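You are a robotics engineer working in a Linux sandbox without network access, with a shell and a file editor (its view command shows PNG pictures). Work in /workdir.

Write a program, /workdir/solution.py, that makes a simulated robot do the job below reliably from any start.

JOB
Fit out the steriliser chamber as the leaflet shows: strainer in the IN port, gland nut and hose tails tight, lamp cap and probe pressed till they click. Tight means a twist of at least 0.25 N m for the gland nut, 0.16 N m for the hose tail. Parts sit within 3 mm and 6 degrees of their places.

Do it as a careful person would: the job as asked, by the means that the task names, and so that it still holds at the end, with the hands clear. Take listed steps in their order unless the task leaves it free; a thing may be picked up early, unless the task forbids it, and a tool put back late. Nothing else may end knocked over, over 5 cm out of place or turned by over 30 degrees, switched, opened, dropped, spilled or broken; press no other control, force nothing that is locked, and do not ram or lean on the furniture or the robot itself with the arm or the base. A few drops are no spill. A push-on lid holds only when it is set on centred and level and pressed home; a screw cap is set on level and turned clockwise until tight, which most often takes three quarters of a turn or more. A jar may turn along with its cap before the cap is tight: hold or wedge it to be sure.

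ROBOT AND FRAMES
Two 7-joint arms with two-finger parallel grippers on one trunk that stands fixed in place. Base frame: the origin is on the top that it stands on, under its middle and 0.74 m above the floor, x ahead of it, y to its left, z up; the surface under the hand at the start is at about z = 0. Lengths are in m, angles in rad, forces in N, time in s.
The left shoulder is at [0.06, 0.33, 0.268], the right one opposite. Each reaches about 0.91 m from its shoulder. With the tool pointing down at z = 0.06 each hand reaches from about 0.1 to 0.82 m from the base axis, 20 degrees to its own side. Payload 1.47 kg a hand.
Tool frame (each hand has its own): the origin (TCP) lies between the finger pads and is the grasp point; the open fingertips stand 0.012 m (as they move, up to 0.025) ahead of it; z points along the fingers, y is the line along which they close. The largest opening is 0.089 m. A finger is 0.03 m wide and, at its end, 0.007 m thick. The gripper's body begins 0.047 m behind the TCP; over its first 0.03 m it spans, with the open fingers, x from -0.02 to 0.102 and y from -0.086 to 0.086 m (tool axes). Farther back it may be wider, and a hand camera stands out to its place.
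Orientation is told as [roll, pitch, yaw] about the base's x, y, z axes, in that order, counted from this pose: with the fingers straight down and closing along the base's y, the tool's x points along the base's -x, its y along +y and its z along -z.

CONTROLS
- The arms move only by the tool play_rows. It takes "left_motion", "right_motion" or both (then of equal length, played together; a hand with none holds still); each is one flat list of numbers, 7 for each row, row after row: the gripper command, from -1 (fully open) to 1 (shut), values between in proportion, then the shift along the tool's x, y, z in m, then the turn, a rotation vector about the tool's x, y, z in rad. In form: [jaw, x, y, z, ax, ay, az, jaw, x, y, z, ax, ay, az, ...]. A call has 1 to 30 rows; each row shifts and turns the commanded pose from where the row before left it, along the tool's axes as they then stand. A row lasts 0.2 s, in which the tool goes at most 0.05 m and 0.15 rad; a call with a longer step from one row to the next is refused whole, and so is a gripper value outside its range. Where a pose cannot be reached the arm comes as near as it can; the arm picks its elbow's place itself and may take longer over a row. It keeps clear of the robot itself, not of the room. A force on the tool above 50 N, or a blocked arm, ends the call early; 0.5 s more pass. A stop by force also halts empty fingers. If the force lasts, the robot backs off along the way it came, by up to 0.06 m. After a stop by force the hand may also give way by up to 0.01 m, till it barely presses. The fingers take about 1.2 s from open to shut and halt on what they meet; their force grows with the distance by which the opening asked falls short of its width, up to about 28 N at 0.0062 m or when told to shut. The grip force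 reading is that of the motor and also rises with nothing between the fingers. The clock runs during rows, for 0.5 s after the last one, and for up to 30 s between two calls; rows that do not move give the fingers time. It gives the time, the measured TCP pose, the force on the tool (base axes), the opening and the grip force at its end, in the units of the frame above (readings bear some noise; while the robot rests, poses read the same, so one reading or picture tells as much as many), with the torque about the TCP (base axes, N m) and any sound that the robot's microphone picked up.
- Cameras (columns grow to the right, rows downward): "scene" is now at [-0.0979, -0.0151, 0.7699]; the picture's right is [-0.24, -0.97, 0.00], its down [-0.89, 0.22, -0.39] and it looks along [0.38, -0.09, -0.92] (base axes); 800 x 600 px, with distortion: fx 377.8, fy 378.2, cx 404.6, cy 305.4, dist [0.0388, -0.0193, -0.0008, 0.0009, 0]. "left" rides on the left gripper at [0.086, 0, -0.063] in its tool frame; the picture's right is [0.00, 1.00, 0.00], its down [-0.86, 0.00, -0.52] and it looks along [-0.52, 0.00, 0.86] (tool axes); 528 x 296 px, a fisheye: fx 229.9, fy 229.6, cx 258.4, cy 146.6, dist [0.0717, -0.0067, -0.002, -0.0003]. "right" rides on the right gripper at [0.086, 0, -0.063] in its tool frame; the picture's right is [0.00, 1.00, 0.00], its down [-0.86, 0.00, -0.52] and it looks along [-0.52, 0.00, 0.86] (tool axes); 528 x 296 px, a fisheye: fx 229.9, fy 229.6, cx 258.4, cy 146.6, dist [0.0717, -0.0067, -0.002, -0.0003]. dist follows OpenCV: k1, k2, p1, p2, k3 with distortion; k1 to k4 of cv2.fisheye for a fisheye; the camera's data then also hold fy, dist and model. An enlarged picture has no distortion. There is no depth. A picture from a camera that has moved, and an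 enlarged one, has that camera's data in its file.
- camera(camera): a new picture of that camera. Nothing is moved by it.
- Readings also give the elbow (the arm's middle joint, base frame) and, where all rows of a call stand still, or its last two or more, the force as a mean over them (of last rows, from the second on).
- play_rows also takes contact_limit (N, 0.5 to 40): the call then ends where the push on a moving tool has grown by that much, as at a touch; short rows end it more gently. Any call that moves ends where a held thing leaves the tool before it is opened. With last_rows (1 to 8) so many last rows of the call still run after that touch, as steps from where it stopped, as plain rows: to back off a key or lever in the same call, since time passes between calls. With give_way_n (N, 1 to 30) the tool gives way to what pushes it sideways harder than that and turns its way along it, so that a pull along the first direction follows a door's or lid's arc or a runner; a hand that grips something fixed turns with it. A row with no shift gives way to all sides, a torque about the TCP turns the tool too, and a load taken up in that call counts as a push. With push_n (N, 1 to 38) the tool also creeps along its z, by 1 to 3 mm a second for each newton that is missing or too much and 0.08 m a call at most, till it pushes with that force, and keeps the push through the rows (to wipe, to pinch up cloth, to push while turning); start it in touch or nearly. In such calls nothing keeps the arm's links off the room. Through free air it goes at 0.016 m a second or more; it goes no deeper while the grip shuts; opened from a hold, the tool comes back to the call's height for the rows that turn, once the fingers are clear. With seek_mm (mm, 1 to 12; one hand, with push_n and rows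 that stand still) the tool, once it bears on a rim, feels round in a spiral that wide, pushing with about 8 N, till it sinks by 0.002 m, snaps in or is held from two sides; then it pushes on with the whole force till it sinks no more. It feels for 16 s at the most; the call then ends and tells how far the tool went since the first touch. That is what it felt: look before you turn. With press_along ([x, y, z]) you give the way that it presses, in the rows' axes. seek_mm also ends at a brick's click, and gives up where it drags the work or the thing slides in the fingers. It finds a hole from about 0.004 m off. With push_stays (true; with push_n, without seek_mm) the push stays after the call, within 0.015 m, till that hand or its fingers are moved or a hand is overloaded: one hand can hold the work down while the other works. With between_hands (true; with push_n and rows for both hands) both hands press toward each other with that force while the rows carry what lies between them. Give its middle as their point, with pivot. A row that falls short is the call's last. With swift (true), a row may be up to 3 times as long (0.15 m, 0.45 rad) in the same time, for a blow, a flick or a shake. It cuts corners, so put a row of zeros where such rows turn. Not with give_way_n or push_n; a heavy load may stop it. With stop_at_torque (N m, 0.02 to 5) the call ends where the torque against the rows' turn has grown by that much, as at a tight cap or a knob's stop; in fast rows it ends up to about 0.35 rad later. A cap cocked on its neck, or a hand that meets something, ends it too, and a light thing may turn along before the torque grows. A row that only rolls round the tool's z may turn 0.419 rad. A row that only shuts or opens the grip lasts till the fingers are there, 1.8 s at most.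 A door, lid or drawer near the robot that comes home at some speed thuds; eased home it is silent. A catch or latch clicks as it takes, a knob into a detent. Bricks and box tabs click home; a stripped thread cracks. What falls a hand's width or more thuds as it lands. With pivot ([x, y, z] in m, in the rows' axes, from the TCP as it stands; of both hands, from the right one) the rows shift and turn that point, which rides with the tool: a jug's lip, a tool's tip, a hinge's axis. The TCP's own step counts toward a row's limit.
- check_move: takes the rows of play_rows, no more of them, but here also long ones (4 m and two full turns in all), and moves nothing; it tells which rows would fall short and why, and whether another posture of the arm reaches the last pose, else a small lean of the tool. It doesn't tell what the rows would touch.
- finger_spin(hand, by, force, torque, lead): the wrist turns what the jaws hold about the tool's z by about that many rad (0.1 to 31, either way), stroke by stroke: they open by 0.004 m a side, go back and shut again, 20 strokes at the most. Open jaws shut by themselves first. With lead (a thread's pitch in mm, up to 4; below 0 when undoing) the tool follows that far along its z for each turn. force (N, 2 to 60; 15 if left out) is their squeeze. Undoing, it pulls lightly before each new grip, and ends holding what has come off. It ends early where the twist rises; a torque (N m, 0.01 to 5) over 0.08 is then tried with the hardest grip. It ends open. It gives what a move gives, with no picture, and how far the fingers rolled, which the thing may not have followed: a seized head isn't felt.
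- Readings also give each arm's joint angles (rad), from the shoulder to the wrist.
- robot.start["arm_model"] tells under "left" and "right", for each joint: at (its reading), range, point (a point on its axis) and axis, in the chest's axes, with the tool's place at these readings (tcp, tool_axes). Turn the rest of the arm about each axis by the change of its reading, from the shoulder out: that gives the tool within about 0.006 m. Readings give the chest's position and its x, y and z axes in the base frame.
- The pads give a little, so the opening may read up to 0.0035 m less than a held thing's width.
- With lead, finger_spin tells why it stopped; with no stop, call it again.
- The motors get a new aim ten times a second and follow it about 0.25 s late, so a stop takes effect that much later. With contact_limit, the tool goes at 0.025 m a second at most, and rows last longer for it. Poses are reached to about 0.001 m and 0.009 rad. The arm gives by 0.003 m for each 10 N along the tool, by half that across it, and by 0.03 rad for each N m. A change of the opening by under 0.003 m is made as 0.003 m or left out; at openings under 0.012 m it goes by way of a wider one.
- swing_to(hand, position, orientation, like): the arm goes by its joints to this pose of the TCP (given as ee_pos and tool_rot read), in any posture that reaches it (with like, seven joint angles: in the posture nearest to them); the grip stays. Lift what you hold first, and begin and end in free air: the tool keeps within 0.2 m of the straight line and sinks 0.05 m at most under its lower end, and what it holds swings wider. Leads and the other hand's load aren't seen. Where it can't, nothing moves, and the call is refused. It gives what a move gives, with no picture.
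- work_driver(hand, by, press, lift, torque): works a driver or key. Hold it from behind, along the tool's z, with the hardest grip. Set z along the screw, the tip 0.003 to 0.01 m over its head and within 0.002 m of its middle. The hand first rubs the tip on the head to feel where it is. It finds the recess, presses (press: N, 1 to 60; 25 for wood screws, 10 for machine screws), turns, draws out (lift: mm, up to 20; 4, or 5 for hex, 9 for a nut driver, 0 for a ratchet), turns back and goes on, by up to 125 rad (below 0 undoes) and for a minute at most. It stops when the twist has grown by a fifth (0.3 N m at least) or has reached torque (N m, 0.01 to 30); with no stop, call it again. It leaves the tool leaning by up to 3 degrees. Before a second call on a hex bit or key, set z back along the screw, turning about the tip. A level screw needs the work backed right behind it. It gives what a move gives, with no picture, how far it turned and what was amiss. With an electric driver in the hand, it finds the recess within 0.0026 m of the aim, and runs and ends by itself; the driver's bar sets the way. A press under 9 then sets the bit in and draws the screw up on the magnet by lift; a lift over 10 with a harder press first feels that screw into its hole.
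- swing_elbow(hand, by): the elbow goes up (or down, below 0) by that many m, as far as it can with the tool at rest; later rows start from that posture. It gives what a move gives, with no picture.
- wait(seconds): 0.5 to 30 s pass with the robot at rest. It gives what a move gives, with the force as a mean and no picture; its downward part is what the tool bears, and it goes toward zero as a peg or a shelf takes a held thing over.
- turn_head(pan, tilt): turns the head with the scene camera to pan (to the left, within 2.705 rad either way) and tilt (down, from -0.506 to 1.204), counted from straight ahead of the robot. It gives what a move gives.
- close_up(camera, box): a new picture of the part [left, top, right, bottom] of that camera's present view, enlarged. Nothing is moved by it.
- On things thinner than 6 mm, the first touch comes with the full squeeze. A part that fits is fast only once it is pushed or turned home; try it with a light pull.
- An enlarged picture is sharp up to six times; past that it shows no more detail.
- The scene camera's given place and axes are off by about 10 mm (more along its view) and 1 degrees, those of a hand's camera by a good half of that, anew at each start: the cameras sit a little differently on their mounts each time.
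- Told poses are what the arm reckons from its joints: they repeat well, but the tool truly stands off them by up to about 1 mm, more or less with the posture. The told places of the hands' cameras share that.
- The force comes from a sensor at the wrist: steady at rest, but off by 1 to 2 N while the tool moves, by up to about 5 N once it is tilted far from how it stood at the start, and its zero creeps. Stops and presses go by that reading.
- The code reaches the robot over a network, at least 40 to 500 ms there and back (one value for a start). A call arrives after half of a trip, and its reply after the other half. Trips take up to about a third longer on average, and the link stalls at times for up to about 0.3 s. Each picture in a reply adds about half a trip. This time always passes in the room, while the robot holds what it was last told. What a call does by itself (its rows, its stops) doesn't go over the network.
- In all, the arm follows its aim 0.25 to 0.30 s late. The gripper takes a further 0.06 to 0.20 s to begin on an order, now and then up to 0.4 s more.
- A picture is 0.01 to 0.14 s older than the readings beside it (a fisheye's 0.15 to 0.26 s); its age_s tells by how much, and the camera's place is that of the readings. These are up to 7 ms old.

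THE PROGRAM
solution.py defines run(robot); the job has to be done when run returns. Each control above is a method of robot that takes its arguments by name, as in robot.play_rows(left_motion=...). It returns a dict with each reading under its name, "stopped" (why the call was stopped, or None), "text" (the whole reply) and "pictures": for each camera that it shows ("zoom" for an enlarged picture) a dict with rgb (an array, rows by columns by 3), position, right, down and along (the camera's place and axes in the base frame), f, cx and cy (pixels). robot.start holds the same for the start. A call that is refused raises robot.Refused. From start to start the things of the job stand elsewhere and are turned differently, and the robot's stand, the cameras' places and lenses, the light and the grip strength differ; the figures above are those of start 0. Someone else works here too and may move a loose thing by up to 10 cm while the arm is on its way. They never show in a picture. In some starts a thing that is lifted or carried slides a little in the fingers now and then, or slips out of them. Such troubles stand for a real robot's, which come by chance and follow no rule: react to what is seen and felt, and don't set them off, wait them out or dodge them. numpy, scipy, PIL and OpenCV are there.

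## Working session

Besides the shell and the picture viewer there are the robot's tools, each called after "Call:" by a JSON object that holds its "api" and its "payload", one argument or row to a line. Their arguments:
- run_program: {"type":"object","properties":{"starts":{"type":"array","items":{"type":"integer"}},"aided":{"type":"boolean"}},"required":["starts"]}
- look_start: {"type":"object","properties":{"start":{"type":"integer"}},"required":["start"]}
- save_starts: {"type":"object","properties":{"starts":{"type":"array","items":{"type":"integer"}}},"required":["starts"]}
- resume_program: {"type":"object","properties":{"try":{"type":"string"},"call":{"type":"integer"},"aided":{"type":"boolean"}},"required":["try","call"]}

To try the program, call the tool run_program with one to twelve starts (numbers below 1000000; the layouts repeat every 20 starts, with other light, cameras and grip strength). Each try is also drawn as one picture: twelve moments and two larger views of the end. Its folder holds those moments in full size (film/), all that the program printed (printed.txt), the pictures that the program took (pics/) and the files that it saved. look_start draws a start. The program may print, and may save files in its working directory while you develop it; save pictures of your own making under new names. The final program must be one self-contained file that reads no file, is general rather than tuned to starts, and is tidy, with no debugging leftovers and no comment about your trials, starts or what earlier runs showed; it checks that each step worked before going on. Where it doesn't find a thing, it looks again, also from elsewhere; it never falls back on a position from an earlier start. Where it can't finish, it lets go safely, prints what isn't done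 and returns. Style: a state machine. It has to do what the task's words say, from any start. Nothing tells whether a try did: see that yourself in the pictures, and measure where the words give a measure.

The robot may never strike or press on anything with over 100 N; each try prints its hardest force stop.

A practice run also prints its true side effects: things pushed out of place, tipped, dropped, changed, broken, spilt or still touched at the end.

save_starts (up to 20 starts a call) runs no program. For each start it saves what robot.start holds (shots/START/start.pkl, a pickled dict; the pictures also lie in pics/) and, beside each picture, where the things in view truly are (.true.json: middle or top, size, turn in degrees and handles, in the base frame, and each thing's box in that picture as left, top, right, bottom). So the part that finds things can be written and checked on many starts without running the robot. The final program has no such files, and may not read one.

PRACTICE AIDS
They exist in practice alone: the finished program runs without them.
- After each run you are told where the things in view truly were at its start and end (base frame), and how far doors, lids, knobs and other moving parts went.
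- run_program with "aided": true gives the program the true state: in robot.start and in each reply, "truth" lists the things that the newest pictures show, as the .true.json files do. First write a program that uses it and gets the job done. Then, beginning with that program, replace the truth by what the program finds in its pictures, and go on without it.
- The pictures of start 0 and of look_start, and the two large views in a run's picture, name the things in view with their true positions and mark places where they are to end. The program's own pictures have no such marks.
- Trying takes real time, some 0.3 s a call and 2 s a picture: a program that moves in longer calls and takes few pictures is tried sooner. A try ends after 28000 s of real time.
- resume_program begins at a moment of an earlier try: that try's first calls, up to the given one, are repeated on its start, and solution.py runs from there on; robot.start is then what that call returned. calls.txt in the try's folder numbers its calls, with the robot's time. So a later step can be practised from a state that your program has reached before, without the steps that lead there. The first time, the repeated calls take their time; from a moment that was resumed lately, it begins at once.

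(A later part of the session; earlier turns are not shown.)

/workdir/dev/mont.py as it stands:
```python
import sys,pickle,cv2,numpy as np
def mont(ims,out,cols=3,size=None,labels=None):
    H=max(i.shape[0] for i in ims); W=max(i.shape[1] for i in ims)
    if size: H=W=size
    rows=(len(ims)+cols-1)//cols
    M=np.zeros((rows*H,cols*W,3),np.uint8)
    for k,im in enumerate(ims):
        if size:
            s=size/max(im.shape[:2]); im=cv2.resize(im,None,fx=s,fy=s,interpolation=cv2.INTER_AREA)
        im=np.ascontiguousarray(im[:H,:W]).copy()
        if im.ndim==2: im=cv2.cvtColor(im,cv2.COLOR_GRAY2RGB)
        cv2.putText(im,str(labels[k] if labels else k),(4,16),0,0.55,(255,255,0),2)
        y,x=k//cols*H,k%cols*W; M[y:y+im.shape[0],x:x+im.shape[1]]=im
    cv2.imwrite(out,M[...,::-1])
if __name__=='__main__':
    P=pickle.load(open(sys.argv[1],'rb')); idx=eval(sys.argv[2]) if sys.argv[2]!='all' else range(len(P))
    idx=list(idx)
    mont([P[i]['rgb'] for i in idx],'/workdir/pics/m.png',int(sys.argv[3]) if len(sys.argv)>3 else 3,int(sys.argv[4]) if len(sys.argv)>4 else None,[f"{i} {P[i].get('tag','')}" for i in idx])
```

```bash
cd /workdir; cat src/h_plan.py; cat dev/lib.py dev/truthw.py dev/t4.py dev/t6.py
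```

```text
# ---------------------------------------------------------------- choosing grips

SPINS = np.arange(24) * np.pi / 12
LEANING_TILTS = (0, -0.2, -0.35, -0.5, -0.62, 0.2, 0.35, 0.5)
TURNING_TILTS = (-1.02, 1.02, 0.56, -0.56, 0.72, -0.72, 1.12)
ACROSS_TILTS = tuple(side * (np.pi / 2 + lean) for lean in (0, -0.25, 0.25, -0.5, 0.5) for side in (1, -1))


def grasp_frame(kind, tilt, past_axis=None):
    """The tool's pose in a part's frame, leaning from the part's axis by the tilt.

    On a lying part, the deeper corner of the pads reaches so far past its axis."""
    rotation, tip = tool_rotation(0, tilt), fingertip(kind.width)
    if past_axis:
        point = vec(0, 0, tip - (past_axis - 0.0152 * abs(math.cos(tilt))) / abs(math.sin(tilt)))
        along = np.linspace(-0.03, 0.03, 121)
        on_pad = point + along[:, None] * rotation[2]
        touching = (np.abs(on_pad[:, 0]) < 0.014) & (on_pad[:, 2] < tip)
        height = np.mean(kind.zone) - along[touching].mean()
    else:
        point, height = vec(-0.008 * np.clip(tilt / 0.3, -1, 1), 0, tip), kind.tip
    if abs(tilt) < 1.3:
        corners = (np.array([[-0.0152, 0, tip], [0.0152, 0, tip]]) - point) @ rotation[2]
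        height = max(height, min(kind.tip, 0.002) - corners.min())
    return pose(UP * height - rotation @ point, rotation)


def grips_on(frames, grasp):
    """The tool's poses for a grasp on a part at each of the frames, turned about the part's axis."""
    if frames[0, 2, 2] > 0.7:
        spins = SPINS
    else:
        spins = vec(0, -0.25, 0.25) + (0 if grasp[0, 2] < 0 else np.pi)
    return (frames[:, None] @ pose(np.zeros(3), about_z(spins)) @ grasp).reshape(-1, 4, 4)


@dataclass
class Reach:
    """A pose to work at, and the pose and posture above it that it is reached from."""
    cost: float
    tool: np.ndarray
    above: np.ndarray
    joints: np.ndarray


@dataclass
class Plan:
    cost: float
    arm: Arm
    grasp: np.ndarray
    opening: float
    take: Reach
    put: Reach
    fits: bool          # it goes into the chamber, not onto the table


class Planner:
    def __init__(self, world):
        self.world = world
        self.shunned = []       # (arm, pose) where something went wrong

    def obstacles(self, arm, without):
        other = self.world.rig.other(arm)
        return self.world.things(without) + self.world.arm_solids(other, self.world.parking(other)[1])

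    def rate(self, arm, tools, opening, rise, without=None):
        """The cost of working at each pose, infinite where that cannot be done, and the postures above them."""
        solids = self.obstacles(arm, without)
        costs = np.full(len(tools), np.inf)
        low, margin = arm.chain.solve(tools)
        high, high_margin = arm.chain.solve(shifted(tools, UP * rise), low)
        margin = np.minimum(margin, high_margin)
        good = margin > 0.03
        costs[good] = 3 * np.maximum(0.4 - margin[good], 0) + length(tools[good, :3, 3] - arm.chain.shoulder)
        for share in (0, 0.5, 1):
            good = np.isfinite(costs)
            if not good.any():
                break
            tips, rest, links = self.world.clearance(arm, shifted(tools[good], UP * rise * share),
                                                     (low + share * (high - low))[good], opening, solids)
            crowded = 100 * np.maximum(0.008 - tips, 0) + 60 * np.maximum(0.02 - rest, 0) + 20 * np.maximum(0.03 - links, 0)
            costs[good] += np.where((tips > 0.0008) & (rest > 0.004) & (links > 0), crowded / (1 + 3 * share), np.inf)
        for who, frame in self.shunned:
            if who is arm:
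                near = length(tools[:, :3, 3] - frame[:3, 3]) < 0.03
                costs[near & (length(rotvec_of(tools[:, :3, :3] @ frame[:3, :3].T)) < 0.4)] += 3
        return costs, high

    def best(self, arm, tools, opening, rise, without=None, after=None):
        """The cheapest of the poses, or None."""
        costs, joints = self.rate(arm, tools, opening, rise, without)
        costs += 0.12 * np.abs(joints - (arm.joints if after is None else after)).max(1)
        i = costs.argmin()
        return Reach(costs[i], tools[i], shifted(tools[i], UP * rise), joints[i]) if np.isfinite(costs[i]) else None

    def takes(self, part, frames, tilts):
        """Ways to take the part where it stands or lies: (extra cost, arm, grasp, opening, reach)."""
        kind = part.kind
        deep = None if frames[0, 2, 2] > 0.7 else min(kind.radius - 0.002, 0.013)
        choices = [(deep, 0.02, 0), (deep, 0.008, 0.6)] + ([(0.0055, 0.02, 1), (0.0055, 0.008, 1.6)] if deep else [])
        for arm in self.world.rig.arms:
            for rank, tilt in enumerate(tilts):
                for past_axis, play, worry in choices:
                    grasp = grasp_frame(kind, tilt, past_axis)
                    take = self.best(arm, grips_on(frames, grasp), kind.width + play, 0.06, part)
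                    if take:
                        yield worry + 0.1 * rank, arm, grasp, kind.width + play, take
                        break

    def transfer(self, part, goals, rise, tilts, fits):
        """The best way to take the part and put it at one of the goals, or None."""
        plans = []
        for worry, arm, grasp, opening, take in self.takes(part, part.frame[None], tilts):
            put = self.best(arm, grips_on(goals, grasp), part.kind.width + 0.008, rise, part, take.joints)
            if put:
                plans.append(Plan(worry + take.cost + put.cost, arm, grasp, opening, take, put, fits))
        for plan in sorted(plans, key=lambda plan: plan.cost):
            arm, over_part = plan.arm, (plan.take.above, plan.take.joints)
            solids, load = self.obstacles(arm, part), load_cloud(part.kind, inverse(plan.grasp))
            if (self.world.route(arm, self.world.parking(arm), over_part, plan.opening, solids)
                    and self.world.route(arm, over_part, (plan.put.above, plan.put.joints), part.kind.width, solids, load)):
                return plan
        return None

    def free_spots(self, part, count):
        """Open places on the table, those near the part first."""
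        spots = grid(np.arange(0.14, 0.5, 0.02), np.arange(-0.56, 0.44, 0.02), [0.0])
        spots = spots[np.min([length(spots[:, :2] - arm.chain.shoulder[:2]) for arm in self.world.rig.arms], 0) > 0.25]
        room = np.min([solid.distance(spots + UP * z) for solid in self.world.things(part) for z in (0.01, 0.08)], 0)
        costs = length(spots - part.middle) + 6 * np.maximum(0.12 - room, 0) + np.where(room < 0.05, np.inf, 0)
        chosen = []
        while len(chosen) < count and np.isfinite(costs.min()):
            chosen.append(spots[costs.argmin()])
            costs[length(spots - chosen[-1]) < 0.07] = np.inf
        return chosen

    def fitting(self, part, step):
        """Straight into the chamber."""
        if part.kind.stands and not part.upright:
            return None
        seat = self.world.chamber @ pose([*step.place[:2], step.deep])
        return self.transfer(part, seat[None], step.entry - step.deep + 0.012, (0,) if part.upright else TURNING_TILTS, True)

    def standing_up(self, part):
        """Upright onto an open place."""
        spots = self.free_spots(part, 3) if part.kind.stands else []
        return self.transfer(part, pose(spots), 0.05, LEANING_TILTS if part.upright else TURNING_TILTS, False) if spots else None

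    def laying_out(self, part):
        """Still lying, onto an open place and turned so that a leaning hand can take it."""
        goals = []
        for spot in [] if part.upright else self.free_spots(part, 3):
            frames = np.array([lying(part.kind, [*spot[:2], bearing]) for bearing in SPINS[::2]])
            goals += [resting(part.kind, take.tool @ inverse(grasp))
                      for worry, _, grasp, _, take in self.takes(part, frames, TURNING_TILTS[:2]) if worry + take.cost < 1.6]
        return self.transfer(part, np.array(goals), 0.05, ACROSS_TILTS, False) if goals else None

    def plan(self, part, step=None):
        """Into the chamber if that is easily done and a step is given, else first to a better place."""
        best, limit = None, np.inf
        ways = [lambda: step and self.fitting(part, step), lambda: self.standing_up(part), lambda: self.laying_out(part)]
        for way in ways:
            plan = way()
            if plan and plan.cost < limit:
                best, limit = plan, plan.cost - 1.2
            if best and (best.cost < 3 or part.moves > 1):
                break
        if not best:
            raise Setback(f"no hand can get at the {part.kind.name}")
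        return best

    def hemmed_in(self, part):
        """Whether the parts that go in before this one would leave no easy way to take it."""
        first = [step.kind for step in STEPS].index(part.kind)
        built = [solid for step in STEPS[:first] for solid in placed(step.kind.solids, seat_of(step, self.world.chamber))]
        scenery, self.world.scenery = self.world.scenery, self.world.scenery + built
        try:
            tilts = LEANING_TILTS if part.upright else TURNING_TILTS + ACROSS_TILTS
            return not any(worry + take.cost < 3 for worry, _, _, _, take in self.takes(part, part.frame[None], tilts))
        finally:
            self.world.scenery = scenery
import glob,sys,os,pickle,time
_src=''.join(open(f).read() for f in sorted(glob.glob('/workdir/src/[a-y]_*.py')))
exec(compile(_src,'SRC','exec'),globals())
sys.path.insert(0,'/workdir/dev')
from mont import mont
np.set_printoptions(precision=4,suppress=True,linewidth=200)
def overlay(view,items,k=1.0,crop=None,gamma=1.0,spacing=0.0015):
    im=(255*(view.rgb/255.)**gamma).astype(np.uint8); o=np.zeros(2)
    if crop is not None:
        c=[int(max(0,x)) for x in crop]; im=im[c[1]:c[3],c[0]:c[2]]; o=np.array(c[:2])
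    im=cv2.resize(im,None,fx=k,fy=k,interpolation=cv2.INTER_CUBIC)
    for n,(solids,frame) in enumerate(items):
        ol=Outline(view,solids,inverse(view.frame)@frame,spacing)
        for u in (ol.pixels-o+0.5)*k-0.5: cv2.circle(im,(int(u[0]*16),int(u[1]*16)),10,[(255,0,255),(0,255,0),(255,255,0)][n%3],-1,cv2.LINE_AA,4)
    return im
def rpy2R(r): return Rotation.from_euler('xyz',r).as_matrix()@FINGERS_DOWN
def sharp(view,solids,frame,spacing=0.001):
    ol=Outline(view,solids,inverse(view.frame)@frame,spacing)
    if len(ol.points)<2: return 0,0
    t=sample(view.tensor(),ol.pixels[None])[0]; al=(t[:,1:]*ol.doubled).sum(1)
    return (np.maximum(t[:,0]+al,0)**0.25*np.clip(al/(t[:,0]+1),0,1)).sum(),len(t)
def scan(build,D,keys,sight,span=1.5,step=0.25,verbose=True):
    # sight: list of (view, frame); build(D)-> solids
    for k in keys:
        base=build(D); mod=build({**D,k:D[k]+0.3})
        sig=lambda s: np.r_[s.frame.ravel(),s.half,*( [s.outside.ravel(),s.bore.ravel()] if isinstance(s,Round) else [])]
        idx=[i for i,(a,b) in enumerate(zip(base,mod)) if np.abs(sig(a)-sig(b)).max()>1e-7]
        vals=D[k]+np.arange(-span,span+1e-6,step); sc=[]
        for v in vals:
            S=build({**D,k:v}); tot=n=0
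            for view,F in sight:
                old=view.blockers; view.blockers=old+placed([s for i,s in enumerate(S) if i not in idx],F)
                a,b=sharp(view,[S[i] for i in idx],F); tot+=a; n+=b; view.blockers=old
            sc.append(tot/max(n,1))
        sc=np.array(sc); i=sc.argmax(); best=vals[i]
        if 0<i<len(sc)-1: best+=step*0.5*(sc[i-1]-sc[i+1])/(sc[i-1]-2*sc[i]+sc[i+1])
        if verbose: print(k,round(D[k],2),'->',round(best,2),'contrast',round(sc.max()/np.median(sc),3),flush=True)
        D[k]=round(float(best),2)
    return D
exec(open('/workdir/dev/truthw.py').read(),globals())
import json as _json
KINDS={k.name:k for k in (SLEEVE,SEAL,NUT,LAMP,CAP,STRAINER,TAIL,PROBE)}
def truth_frame(t):
    k=KINDS[t['name']]; c=vec(*t['centre']); yaw=math.radians(t['yaw']); tilt=math.radians(t['tilt'])
    if k is PROBE:
        axis=vec(-math.cos(yaw)*math.sin(tilt),-math.sin(yaw)*math.sin(tilt),abs(math.cos(tilt)))
    else: axis=vec(math.cos(yaw)*math.sin(tilt),math.sin(yaw)*math.sin(tilt),math.cos(tilt))
    if t['tilt']>80 and t['tilt']<100 and c[2]<0.03: return lying(k,[c[0],c[1],math.atan2(axis[1],axis[0])])
    return pose(c-axis*k.height/2,frame_along(axis))
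def layout(st):
    T={}
    for c in('scene','left','right'):
        d=_json.load(open(f'/workdir/shots/{st}/pics/000_{c}.true.json'))
        for t in d if isinstance(d,list) else d.get('things',d): T[(t['name'],*t['centre'][:2])]=t
    return list(T.values())
def fill(world,T):
    free=list(world.parts)
    for t in T:
        n=t['name']; c=t['centre']; yaw=math.radians(t['yaw'])
        if n in KINDS:
            p=[p for p in free if p.kind.name==n][0]; free.remove(p); p.frame=truth_frame(t)
        elif n=='leaflet': world.scenery+=placed(LEAFLET,standing([c[0],c[1],yaw+np.pi/2]))
        elif n=='lamp block': world.block=standing([c[0],c[1],yaw])
        elif n=='parts box': world.scenery+=placed(CARTON,standing([c[0],c[1],yaw]))
        else: world.scenery+=[lathe([(0,35),(28,35)],at=(c[0]*1e3,c[1]*1e3))]
from lib import *
import base
exec(open('e8.py').read().split('def cyl')[0],vars(base)); find_plate=base.find_plate
from scipy.optimize import least_squares
SP=vec(.02,.02,.2,.005,.005,.008,.01,.01,.01)
D=dict(a=15,p=1.7,t=7,b=14,e=1,c=11,s=19,r=13,dz=0,dy=0)
def fm(d,w):
    g=type('G',(),d); h=500*w+g.dy; tip=1000*fingertip(w)+g.dz
    return [box((-x,x),(s*(h+i),s*(h+o)),(tip-70,tip-f)) for s in(-1,1) for x,i,o,f in((g.b,0,g.p,g.e),(g.a,g.p,g.t,0),(g.c,g.t,g.r,g.s))]
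def block(v,w,f=True):
    tip=1000*fingertip(w)
    v.blockers=placed((finger_solids(w) if f else [])+[box((-30,22),(-120,120),(-100,tip-42))],v.frame@inverse(CAMERA_MOUNT))
def copy(v):
    c=View.__new__(View); c.__dict__.update(v.__dict__); return c
def cal(ps,h,guess):
    sights=[]; x=np.r_[guess[:2,3],np.zeros(7)]; pr=x.copy(); log=[]
    for k,p in enumerate(ps):
        w=p['state'][h+'_grip_width']; v=View(p,nudge(x[3:])); v.tensor(); T=v.told@inverse(CAMERA_MOUNT); f=copy(v); block(f,w,False)
        if k==0:
            F,a=sweep(f,fm(D,w),[T],spread_over(.014,.014,.022,step=0.002)@v.frame[:3,:3].T,0.002,0.002); x[3:6]=(T-F)[:3,3]@v.frame[:3,:3]; log.append(a)
        sights.append((f,fm(D,w),lambda x:inverse(CAMERA_MOUNT@nudge(x[3:]))))
        v.frame=f.frame=v.told@nudge(x[3:]); block(v,w)
        if p['tag']=='cal':
            if k==0:
                x,s=refine(sights,x,SP,[0.002,0.001],prior=pr); v.frame=f.frame=v.told@nudge(x[3:]); log.append(s)
                F,a=sweep(v,CHAMBER,[guess@pose([0,0,0],about_z(t)) for t in np.arange(-0.15,0.16,0.03)],spread_over(.036,.036,0,step=0.004),0.004,0.005); log.append(a)
                x[:3]=F[0,3],F[1,3],np.arctan2(F[1,0],F[0,0])
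            sights.append((v,CHAMBER,lambda x,v=v:inverse(v.told@nudge(x[3:]))@standing(x)))
            x,s=refine(sights,x,SP,[0.005,0.003,0.002,0.001,0.0008],prior=pr); log.append(s); log.append(x[:3]*1e3)
    x,s=refine(sights,x,SP,[0.0015,0.0008],prior=pr)
    return x,s,log
if __name__=='__main__':
 for it in range(2):
  out={}; ims=[]; S=[]
  for st in (0,2,3,4,6,7,9):
    P=pickle.load(open(f'../runs/010_start{st}/pics.pkl','rb'))
    C=find_plate([p for p in P if p['cam']=='scene'][0])
    for h in HANDS:
        fs=[p for p in P if p['cam']==h and p['tag']=='fingers']; ps=[p for p in P if p['cam']==h and p['tag']=='cal']
        t=time.time(); x,s,a=cal(ps+fs,h,pose(C)); out[st,h]=x
        if it: print(st,h,(x*1e3).round(1),round(s,2),*[np.round(b,2 if np.ndim(b)==0 else 1) for b in a],round(time.time()-t,1))
        for k,p in enumerate(fs):
            v=View(p,nudge(x[3:])); w=p['state'][h+'_grip_width']; block(v,w,False); S.append((v,v.told@inverse(CAMERA_MOUNT),w))
            if st in(0,4) : ims.append(overlay(v,[(fm(D,w),S[-1][1])],0.9,(20,0,528,320) if k else (0,150,528,480),0.5))
  if it==0:
    for k,span in (('dz',1.2),('dy',1),('t',1),('p',1),('e',1),('a',1.5),('b',1.5),('s',4),('r',2),('c',3),('s',2)):
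        vals=D[k]+np.linspace(-span,span,11); sc=np.array([sum(sharp(v,fm({**D,k:q},w),T)[0] for v,T,w in S) for q in vals]); print(k,vals[sc.argmax()].round(2),(sc/sc.max()).round(2)); D[k]=float(vals[sc.argmax()])
 pickle.dump(out,open('cal.pkl','wb')); mont(ims[:9],'../pics/m.png',3)
from lib import *
CH=pickle.load(open('CH.pkl','rb'))
class FakeRobot: pass
for st in eval(sys.argv[1]):
    s=pickle.load(open(f'../shots/{st}/start.pkl','rb'))
    r=FakeRobot(); r.start=s; rig=Rig(r); w=World(rig); fill(w,layout(st)); w.chamber=pose([*CH[st],0]); pl=Planner(w); out=[]; t0=time.time()
    for a in rig.arms:
        a.aim,q=w.parking(a); rig.readings[a.hand+'_joint angles']=q
    early=[p for p in w.parts if p.frame is not None and np.hypot(*(p.middle-w.chamber[:3,3])[:2])<0.17 and p.kind not in(SLEEVE,LAMP) and pl.hemmed_in(p)]
    for step,part in [(None,p) for p in early]+list(zip(STEPS,w.parts)):
        txt=('' if step else 'EARLY ')+part.kind.name.split()[-1][:4]+':'
        for k in range(4):
            try: p=pl.plan(part,step)
            except Setback as e: txt+='FAIL'; break
            txt+=f"{p.arm.hand[0]}{math.atan2(p.grasp[2,0],-p.grasp[2,2]):.1f}/{p.cost:.1f} "
            part.frame=resting(part.kind,p.put.tool@inverse(p.grasp)); part.moves+=1
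            if p.fits: part.frame=seat_of(step,w.chamber); break
            if not step: break
        out.append(txt)
    print(st,'|'.join(out),round(time.time()-t0),flush=True)
```

```bash
cd /workdir; cat dev/base.py dev/e8.py; cat last.sh; cat dev/t5.py dev/mont.py; ls runs; cat dev/e3.py dev/e4.py dev/e5.py dev/e6.py dev/e7.py | head -90
```

```text
import math, pickle, time
import numpy as np, cv2
from scipy.spatial.transform import Rotation as Rot
R0=np.diag([-1.,1.,-1.])
def rv(v): return Rot.from_rotvec(v).as_matrix()
def logR(R): return Rot.from_matrix(R).as_rotvec()
def Rz(a): return rv([0,0,a])
def Ry(a): return rv([0,a,0])
def Rx(a): return rv([a,0,0])
def rpy2R(r): return Rot.from_euler('xyz',r).as_matrix()@R0
def R2rpy(R): return Rot.from_matrix(R@R0).as_euler('xyz')
def down(yaw=0.,pitch=0.): return Rz(yaw)@Ry(pitch)@R0
def camR(p): return np.array([p['right'],p['down'],p['along']],float).T
def project(p,X):
    X=np.atleast_2d(X); c=(X-np.array(p['position']))@camR(p)
    x,y=c[:,0]/c[:,2],c[:,1]/c[:,2]
    m=p.get('model')
    if m=='fisheye':
        r=np.hypot(c[:,0],c[:,1])+1e-12; th=np.arctan2(r,c[:,2]); k=p['dist']
        d=th*(1+k[0]*th**2+k[1]*th**4+k[2]*th**6+k[3]*th**8); x,y=c[:,0]*d/r,c[:,1]*d/r
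    elif m=='radial':
        k1,k2,p1,p2,k3=p['dist']; r2=x*x+y*y; s=1+k1*r2+k2*r2*r2+k3*r2**3
        x,y=x*s+2*p1*x*y+p2*(r2+2*x*x),y*s+p1*(r2+2*y*y)+2*p2*x*y
    return np.c_[x*p['f']+p['cx'],y*p.get('fy',p['f'])+p['cy']]
def rays(p,uv):
    uv=np.atleast_2d(np.array(uv,float)); K=np.array([[p['f'],0,p['cx']],[0,p.get('fy',p['f']),p['cy']],[0,0,1]])
    m=p.get('model')
    if m=='fisheye': n=cv2.fisheye.undistortPoints(uv[:,None],K,np.array(p['dist'],float))[:,0]
    elif m=='radial': n=cv2.undistortPoints(uv[:,None],K,np.array(p['dist'],float))[:,0]
    else: n=(uv-[p['cx'],p['cy']])/p['f']
    return np.c_[n,np.ones(len(n))]@camR(p).T
def onplane(p,uv,z):
    d=rays(p,uv); o=np.array(p['position']); return o+d*((z-o[2])/d[:,2])[:,None]
class Bot:
    def __init__(s,robot):
        s.r=robot; s.last=robot.start; s.jaw={'left':-1.,'right':-1.}; s.n=0; s.pics=[]
    def call(s,name,**k):
        r=getattr(s.r,name)(**k)
        if 'left_ee_pos' in r: s.last=r
        return r
    def pose(s,h): return np.array(s.last[h+'_ee_pos']),rpy2R(s.last[h+'_tool_rot'])
    def rows(s,h,p,R,step=0.045,astep=0.14,start=None,jaw=None):
        p0,Ra=start or s.pose(h); w=logR(Ra.T@R); d=np.array(p)-p0
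        n=max(1,int(np.ceil(max(np.linalg.norm(d)/step,np.linalg.norm(w)/astep))))
        out=[]
        for i in range(n):
            Ri=Ra@rv(w*i/n); out.append([s.jaw[h] if jaw is None else jaw,*(Ri.T@d/n),*(w/n)])
        return out
    def play(s,h,rows,**k):
        for i in range(0,len(rows),30):
            r=s.call('play_rows',**{h+'_motion':[float(x) for row in rows[i:i+30] for x in row]},**k)
            if r['stopped']: print('STOP',r['stopped']); break
        return r
    def go(s,h,p,R=None,step=0.045,astep=0.14,**k):
        if R is None: R=s.pose(h)[1]
        r=s.play(h,s.rows(h,p,R,step,astep),**k); q,Q=s.pose(h)
        print('go',h,np.round(p,4),'err',np.round((q-p)*1e3,1),np.round(logR(Q@R.T),3),'F',r[h+'_contact_force'],'q',r[h+'_joint angles'],'t',r['time'])
        return r
    def grip(s,h,w,n=1):
        s.jaw[h]=float(np.clip(1-2*w/0.0888,-1,1)); r=s.play(h,[[s.jaw[h],0,0,0,0,0,0]]*n)
        print('grip',h,w,r[h+'_grip_width'],r[h+'_finger_force'],'t',r['time']); return r
    def keep(s,cam,p,tag):
        p=dict(p); p['cam']=cam; p['tag']=tag; p['state']={k:v for k,v in s.last.items() if k not in('pictures','text')}; s.pics.append(p); return p
    def pic(s,cam,tag=''):
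        r=s.call('camera',camera=cam); s.truth=r.get('truth'); return s.keep(cam,r['pictures'][cam],tag)
    def model(s,cam):
        if cam=='scene': return s.scene
        p=dict(s.r.start['pictures'][cam]); t,R=s.pose(cam)
        a=math.radians(31.1); C=np.array([[0,1,0],[-math.cos(a),0,-math.sin(a)],[-math.sin(a),0,math.cos(a)]]).T
        W=R@C; p.update(position=t+R@[0.086,0,-0.063],right=W[:,0],down=W[:,1],along=W[:,2]); return p
    def zoom(s,cam,X,rad,tag=''):
        m=s.model(cam); uv=project(m,X)[0]; h=rad/np.linalg.norm(np.array(X)-m['position'])*m['f']
        H,W=m['rgb'].shape[:2]
        box=[int(max(0,uv[0]-h)),int(max(0,uv[1]-h)),int(min(W,uv[0]+h)),int(min(H,uv[1]+h))]
        r=s.call('close_up',camera=cam,box=box); s.truth=r.get('truth'); print('zoom',cam,box,r['text'],r['pictures']['zoom']['rgb'].shape)
        return s.keep(cam,r['pictures']['zoom'],tag)
    def save(s): pickle.dump(s.pics,open('pics.pkl','wb'))
TIP=0.025
def brief(r,h):
    keep=[l for l in r['text'].split('\n') if not l.startswith(('left','right','chest','head','time'))]
    print('   ',r['time'],r['stopped'],'p',r[h+'_ee_pos'],'rot',r[h+'_tool_rot'],'F',r[h+'_contact_force'],'T',r[h+'_wrist_torque'],'w',r[h+'_grip_width'],r[h+'_finger_force'],keep)
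def truth(b,*names):
    r=b.call('camera',camera='scene')
    for t in r['truth']:
        if t['name'] in names: print('    TRUE',t['name'],t['centre'],t['yaw'],t['tilt'],t['foot_top_z'])
def press(b,h,d,lim,step=0.004,**k):
    n=int(np.ceil(d/step)); r=b.play(h,[[b.jaw[h],0,0,d/n,0,0,0]]*n,contact_limit=lim,**k); brief(r,h); return r
import builtins
_log=None
def print(*a):
    global _log
    if __name__!='base':
        if _log is None: _log=open('log.txt','w')
        builtins.print(*a,file=_log,flush=True)
    else: builtins.print(*a)
class Bot2(Bot):
    def __init__(s,robot,start=0):
        super().__init__(robot); s.cmd={h:s.pose(h) for h in('left','right')}
        s.st=pickle.load(open(f'/workdir/shots/{start}/start.pkl','rb'))
        for h in s.jaw: s.jaw[h]=1-2*s.last[h+'_grip_width']/0.0888
    def model(s,cam):
        p=dict(s.st['pictures'][cam]); t,R=s.pose(cam)
        a=math.radians(31.1); C=np.array([[0,1,0],[-math.cos(a),0,-math.sin(a)],[-math.sin(a),0,math.cos(a)]]).T
        W=R@C; p.update(position=t+R@[0.086,0,-0.063],right=W[:,0],down=W[:,1],along=W[:,2]); return p
    def sync(s,h): s.cmd[h]=s.pose(h)
    def go(s,h,p,R=None,step=0.045,astep=0.14,**k):
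        if R is None: R=s.cmd[h][1]
        p=np.array(p,float); r=s.play(h,s.rows(h,p,R,step,astep,start=s.cmd[h]),**k); q,Q=s.pose(h)
        e=logR(Q@R.T)
        s.cmd[h]=(p+0.3*(q-p),rv(0.3*e)@R) if np.linalg.norm(q-p)<0.0025 and not r['stopped'] else (q,Q)
        print('go',h,np.round(p,4),'err',np.round((q-p)*1e3,1),np.round(e,3),'F',r[h+'_contact_force'],'q',r[h+'_joint angles'],'t',r['time'])
        return r
    def zoom(s,cam,X,rad,tag=''):
        m=s.model(cam); uv=project(m,X)[0]; h=rad/np.linalg.norm(np.array(X)-m['position'])*m['f']
        H,W=m['rgb'].shape[:2]
        box=[int(max(0,uv[0]-h)),int(max(0,uv[1]-h)),int(min(W,uv[0]+h)),int(min(H,uv[1]+h))]
        r=s.call('close_up',camera=cam,box=box); p=s.keep(cam,r['pictures']['zoom'],tag); p['truth']=r.get('truth'); s.save()
        print('zoom',tag,[(t['name'],t['centre'],t['yaw'],t['tilt']) for t in r.get('truth') or [] if np.linalg.norm(np.array(t['centre'])-X)<0.06])
        return p
    def do(s,name,h,**k):
        r=s.call(name,hand=h,**k); brief(r,h); s.sync(h); return r
    def raw(s,h,rows,**k):
        r=s.play(h,[[s.jaw[h],*x] for x in rows],**k); brief(r,h); s.sync(h); return r
    def press(s,h,d,lim,step=0.004,**k):
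        n=int(np.ceil(d/step)); return s.raw(h,[[0,0,d/n,0,0,0]]*n,contact_limit=lim,**k)
def find_plate(p):
    xs=np.arange(0.1,0.6,0.002); ys=np.arange(-0.5,0.4,0.002); X,Y=np.meshgrid(xs,ys,indexing='ij')
    uv=project(p,np.c_[X.ravel(),Y.ravel(),np.full(X.size,0.01)]).reshape(X.shape+(2,)).astype(np.float32)
    im=cv2.remap(p['rgb'],uv[...,0],uv[...,1],cv2.INTER_LINEAR).astype(np.float32).min(2)
    k=np.zeros((68+16,115+16),np.float32)-1; k[8:-8,8:-8]=0; k/=-k.sum(); k2=np.zeros_like(k); k2[8:-8,8:-8]=1; k2[14:-14,14:-14]=0; k+=k2/k2.sum()
    s=cv2.filter2D(im,-1,k); i,j=np.unravel_index(s.argmax(),s.shape); return np.array([xs[i]+0.0175,ys[j],0])
def cyl(b,h,p,yaw,pitch=0):
    b.go(h,p,down(yaw,pitch))
def run(robot):
    b=Bot2(robot); b.st=robot.start; sg={'left':1,'right':-1}
    def both(P):
        rows={h:b.rows(h,*P[h],start=b.cmd[h]) for h in P}; n=max(len(r) for r in rows.values())
        for h in P:
            rows[h]+= [[b.jaw[h],0,0,0,0,0,0]]*(n-len(rows[h])); b.cmd[h]=(np.array(P[h][0],float),P[h][1])
        b.call('play_rows',**{h+'_motion':[float(x) for r in rows[h] for x in r] for h in P})
    def box(cam,bx,tag):
        r=b.call('close_up',camera=cam,box=[int(x) for x in bx]); p=b.keep(cam,r['pictures']['zoom'],tag); p['truth']=r.get('truth')
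    both({h:([0.36,0.5*sg[h],0.36],down(0,0.5)) for h in sg})
    for h in sg:
        b.pic(h,'survey'); box(h,[130,100,398,296],'fingers')
    sc=b.pic('scene','survey'); sc['truth']=b.truth
    C=find_plate(sc); print('plate',C)
    def sz(X,rad,tag):
        uv=project(sc,X)[0]; k=rad/np.linalg.norm(np.array(X)-sc['position'])*sc['f']
        if 0<uv[0]<800 and 0<uv[1]<600: box('scene',[max(0,uv[0]-k),max(0,uv[1]-k),min(800,uv[0]+k),min(600,uv[1]+k)],tag)
    sz(C+[0,0,0.03],0.16,'chamber')
    for t in sc['truth']:
        if t['name'] in('hose tail','lamp cap','temperature probe','inlet strainer'): sz(t['centre'],0.06,t['name'])
        if t['name']=='lamp block': sz(np.array(t['centre'])+[0,0,0.03],0.14,t['name'])
    for h in sg:
        b.jaw[h]=1-2*0.03/0.0888
        for k,(yaw,pitch,d) in enumerate([(0,0.5,0.3),(1.3*sg[h],0,0.24)]):
            R=down(yaw,pitch); al=R@np.array([-0.517,0,0.856]); p=C+[0,0,0.05]-al*d-R@[0.086,0,-0.063]
            b.go(h,p,R); b.zoom(h,C+[0,0,0.04],0.13,'cal')
            if k==0: box(h,[200,150,320,296],'fingers'); b.pic(h,'survey')
            b.jaw[h]=1-2*0.01/0.0888
        box(h,[200,150,320,296],'fingers'); b.pic(h,'survey')
        b.go(h,[0.3,0.4*sg[h],0.3],down(1.5*sg[h]))
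    b.go('right',[0.3,-0.4,0.3],down(-1.5,-0.6)); b.pic('right','mast')
    b.save()
#!/bin/bash
cd /workdir; date; d=$(ls -d runs/*|tail -1); echo $d; sed -e 's/; the commanded pose now lies on the row.s line, as far along as the tool got//g' -e 's/the force on the tool changed by as much as was asked/TOUCH/g' $d/log.txt | grep -v '^STOP' | grep -v "${1:-^go}" | cut -c1-700; tail -1 $d/calls.txt; cd dev; python3 mont.py ../$d/pics.pkl all ${2:-4} ${3:-320}
from lib import *
P=pickle.load(open('../runs/010_start0/pics.pkl','rb')); cal=pickle.load(open('cal.pkl','rb'))
def leaf(lean,L,w=0.21,x0=-0.0965): 
    R=about_y(lean); return [Box(pose(vec(x0,0,0)+R@vec(0.002,0,L/2),R),vec(0.002,w,L/2))]
F=standing([0.536,-0.012,0])
V=[View(P[4])]+[View(P[i],nudge(cal[0,P[i]['cam']][3:])) for i in(0,2,22)]
x,s=refine([(V[0],CHAMBER,lambda x:inverse(V[0].told@nudge(x))@standing([0.32,-0.07,0]))],np.zeros(6),vec(.01,.01,.015,.017,.017,.017),[0.012,0.006,0.003,0.002]); print(x,s); V[0].frame=V[0].told@nudge(x)
B=[box((-75,75),(-65,65),(0,115))]; FB=standing([0.58,-0.53,np.radians(-96)])
K=[box((-100,100),(-28,28),(0,28))]; FK=standing([0.327,0.16,np.radians(-81)])
mont([overlay(v,[(leaf(0.47,0.297),F),(B,FB),(K,FK)],1.3 if i else 1.4,None if i else (130,40,630,340),spacing=0.012) for i,v in enumerate(V)],'../pics/m.png',2)
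import sys,pickle,cv2,numpy as np
def mont(ims,out,cols=3,size=None,labels=None):
    H=max(i.shape[0] for i in ims); W=max(i.shape[1] for i in ims)
    if size: H=W=size
    rows=(len(ims)+cols-1)//cols
    M=np.zeros((rows*H,cols*W,3),np.uint8)
    for k,im in enumerate(ims):
        if size:
            s=size/max(im.shape[:2]); im=cv2.resize(im,None,fx=s,fy=s,interpolation=cv2.INTER_AREA)
        im=np.ascontiguousarray(im[:H,:W]).copy()
        if im.ndim==2: im=cv2.cvtColor(im,cv2.COLOR_GRAY2RGB)
        cv2.putText(im,str(labels[k] if labels else k),(4,16),0,0.55,(255,255,0),2)
        y,x=k//cols*H,k%cols*W; M[y:y+im.shape[0],x:x+im.shape[1]]=im
    cv2.imwrite(out,M[...,::-1])
if __name__=='__main__':
    P=pickle.load(open(sys.argv[1],'rb')); idx=eval(sys.argv[2]) if sys.argv[2]!='all' else range(len(P))
    idx=list(idx)
    mont([P[i]['rgb'] for i in idx],'/workdir/pics/m.png',int(sys.argv[3]) if len(sys.argv)>3 else 3,int(sys.argv[4]) if len(sys.argv)>4 else None,[f"{i} {P[i].get('tag','')}" for i in idx])
002_start0
003_start0
004_start0
005_start0
006_start0
006_start20
006_start40
006_start60
007_start0
008_start0
009_start0
010_start0
010_start1
010_start2
010_start3
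010_start4
010_start5
010_start6
010_start7
010_start8
010_start9
011_start0
def run(robot):
    b=Bot(robot)
    C=np.array([0.3202,-0.0724,0])
    T={}
    for t in robot.start['truth']: T.setdefault(t['name'],[]).append(np.array(t['centre']))
    b.go('right',[0.3,-0.42,0.3])
    h='left'
    r=robot.check_move(left_motion=[0,0,0,0.1,0,0,0, 0,0.3,0.2,0,0,0,0, 0,0,0,0,0,0,1.0]); print(r)
    S=T['quartz sleeve'][0]; R=down(0)
    b.go(h,[S[0],S[1],0.2],R); b.grip(h,0.04)
    R=down(-1.4); b.go(h,[S[0],S[1],0.16],R); b.zoom(h,[S[0],S[1],0.09],0.04,'sleeve')
    b.go(h,[S[0],S[1],0.106-0.011+TIP],R); b.go(h,[S[0],S[1],0.106-0.011+TIP],R)
    b.grip(h,0.016); b.zoom(h,[S[0],S[1],0.09],0.04,'held')
    b.go(h,[S[0],S[1],0.25],R); b.zoom(h,[S[0],S[1],0.19],0.06,'held')
    b.go(h,C+[0,0,0.23],R);b.go(h,C+[0,0,0.23],R); b.zoom(h,C+[0,0,0.11],0.03,'over')
    r=press(b,h,0.11,4)
    b.zoom(h,C+[0,0,0.11],0.03,'in')
    b.grip(h,0.04); b.go(h,C+[0,0,0.18],R); b.zoom(h,C+[0,0,0.11],0.03,'in')
    truth(b,'quartz sleeve')
    b.go(h,[0.3,0.3,0.25],R)
    h='right'
    S=T['sleeve seal'][0]; R=down(-1.0)
    b.go(h,[0.28,-0.2,0.25],R); b.go(h,[S[0],S[1],0.2],R);  b.grip(h,0.05); b.go(h,[S[0],S[1],0.07],R); b.zoom(h,S,0.03,'seal')
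    b.go(h,[S[0],S[1],0.0012+TIP],R,step=0.02); b.grip(h,0.031); b.grip(h,0.028);  b.zoom(h,S,0.03,'held')
    b.go(h,[S[0],S[1],0.17],R); b.go(h,C+[0,0,0.15],R); b.go(h,C+[0,0,0.15],R); b.zoom(h,C+[0,0,0.115],0.03,'over')
    press(b,h,0.03,4,0.002); b.zoom(h,C+[0,0,0.11],0.03,'on')
    truth(b,'quartz sleeve','sleeve seal')
    b.save()
def run(robot):
    b=Bot(robot); h='right'
    p0,R=b.pose(h); cmd=np.zeros(3); out=[]
    def step(d,n=1,still=0):
        nonlocal cmd
        d=np.array(d)*1e-3; cmd=cmd+R@d
        r=b.play(h,[[-1,*(d/n),0,0,0]]*n+[[-1,0,0,0,0,0,0]]*still); p,Q=b.pose(h)
        print(np.round(d*1e3,1),'off',np.round(R.T@(p-p0-cmd)*1e3,1),np.round(logR(R.T@Q)*1e3),r['time'])
    for d in [[0,0,0],[1,0,0],[1,0,0],[.3,0,0],[.3,0,0],[0,0,0],[-1,0,0],[-1,0,0],[-.3,0,0],[0,1,0],[0,1,0],[0,.3,0],[0,-.3,0],[0,-1,0],[0,0,5],[0,0,5],[0,0,1],[0,0,-5],[0,0,-5],[0,0,5],[20,0,0],[-20,0,0],[20,0,0],[-20,0,0]]: step(d)
    print('still')
    for d in [[20,0,0],[-20,0,0],[20,0,0],[-20,0,0]]: step(d,1,3)
def run(robot):
    b=Bot2(robot); h='right'
    C=np.array([0.3200,-0.0724,0]); off=np.array([0.0003,-0.002,0])
    S=np.array([0.164,0.012,0])+off; R=down(-1.0)
    b.go(h,[S[0],S[1],0.07],R)
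    b.go(h,[S[0],S[1],0.0012+TIP],R,step=0.02); b.grip(h,0.038); b.grip(h,0.0318);  b.zoom(h,S,0.03,'held')
    b.go(h,[S[0],S[1],0.17],R); b.go(h,C+[0,0,0.15],R); b.zoom(h,C+[0,0,0.115],0.03,'over')
    b.press(h,0.03,4,0.002); b.zoom(h,C+[0,0,0.11],0.03,'on')
    b.grip(h,0.042); b.go(h,C+[0,0,0.16],R); b.zoom(h,C+[0,0,0.11],0.03,'left')
def run(robot):
    b=Bot2(robot); h='right'; b.jaw[h]=1-2*0.0318/0.0888
    C=np.array([0.3200,-0.0724,0]); off=np.array([0.0003,-0.002,0])
    R=down(-1.0)
    b.go(h,C+[0.0015,0.0003,0.148],R); b.zoom(h,C+[0,0,0.115],0.03,'over')
    b.press(h,0.02,4,0.002); b.zoom(h,C+[0,0,0.11],0.03,'on')
    b.grip(h,0.042); b.go(h,C+[0,0,0.16],R); b.zoom(h,C+[0,0,0.11],0.03,'left')
    b.grip(h,0.065)
    b.go(h,[0.28,-0.25,0.18],down(-1.3))
    N=np.array([0.183,-0.458,0])+off; R=down(-1.6)
    b.go(h,[0.24,-0.42,0.15],R); b.go(h,N+[0,0,0.1],R)
    b.go(h,N+[0,0,0.006+0.0226],R); b.grip(h,0.0)
    b.go(h,N+[0,0,0.15],R);  b.zoom(h,N+[0,0,0.135],0.04,'nut')
    b.go(h,[0.27,-0.35,0.18],R); b.go(h,C+[0.001,0,0.16],R); b.zoom(h,C+[0,0,0.125],0.045,'over')
def run(robot):
    b=Bot2(robot); h='right'; b.jaw[h]=1
    C=np.array([0.3200,-0.0724,0]); off=np.array([0.0003,-0.002,0])
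    R=down(-1.6)
    b.go(h,C+[0.001,0.0,0.152],R)
    b.press(h,0.012,3,0.001); b.zoom(h,C+[0,0,0.11],0.03,'on')
    b.go(h,C+[0,0,0.165],R); b.zoom(h,C+[0,0,0.11],0.03,'left')
    b.grip(h,0.065)
    N=np.array([0.204,-0.402,0])+off; R=down(-1.6)
    b.go(h,[0.27,-0.35,0.15],R); b.go(h,N+[0,0,0.1],R); b.zoom(h,N+[0,0,0.01],0.04,'nut')
    b.go(h,N+[0,0,0.006+0.0226],R); b.grip(h,0.0)
    b.go(h,N+[0,0,0.15],R);  b.zoom(h,N+[0,0,0.135],0.04,'nut')
    b.go(h,[0.27,-0.35,0.18],R); b.go(h,C+[0.001,0,0.16],R); b.zoom(h,C+[0,0,0.125],0.045,'over')
    b.press(h,0.04,4,0.003); b.zoom(h,C+[0,0,0.11],0.04,'on')
```

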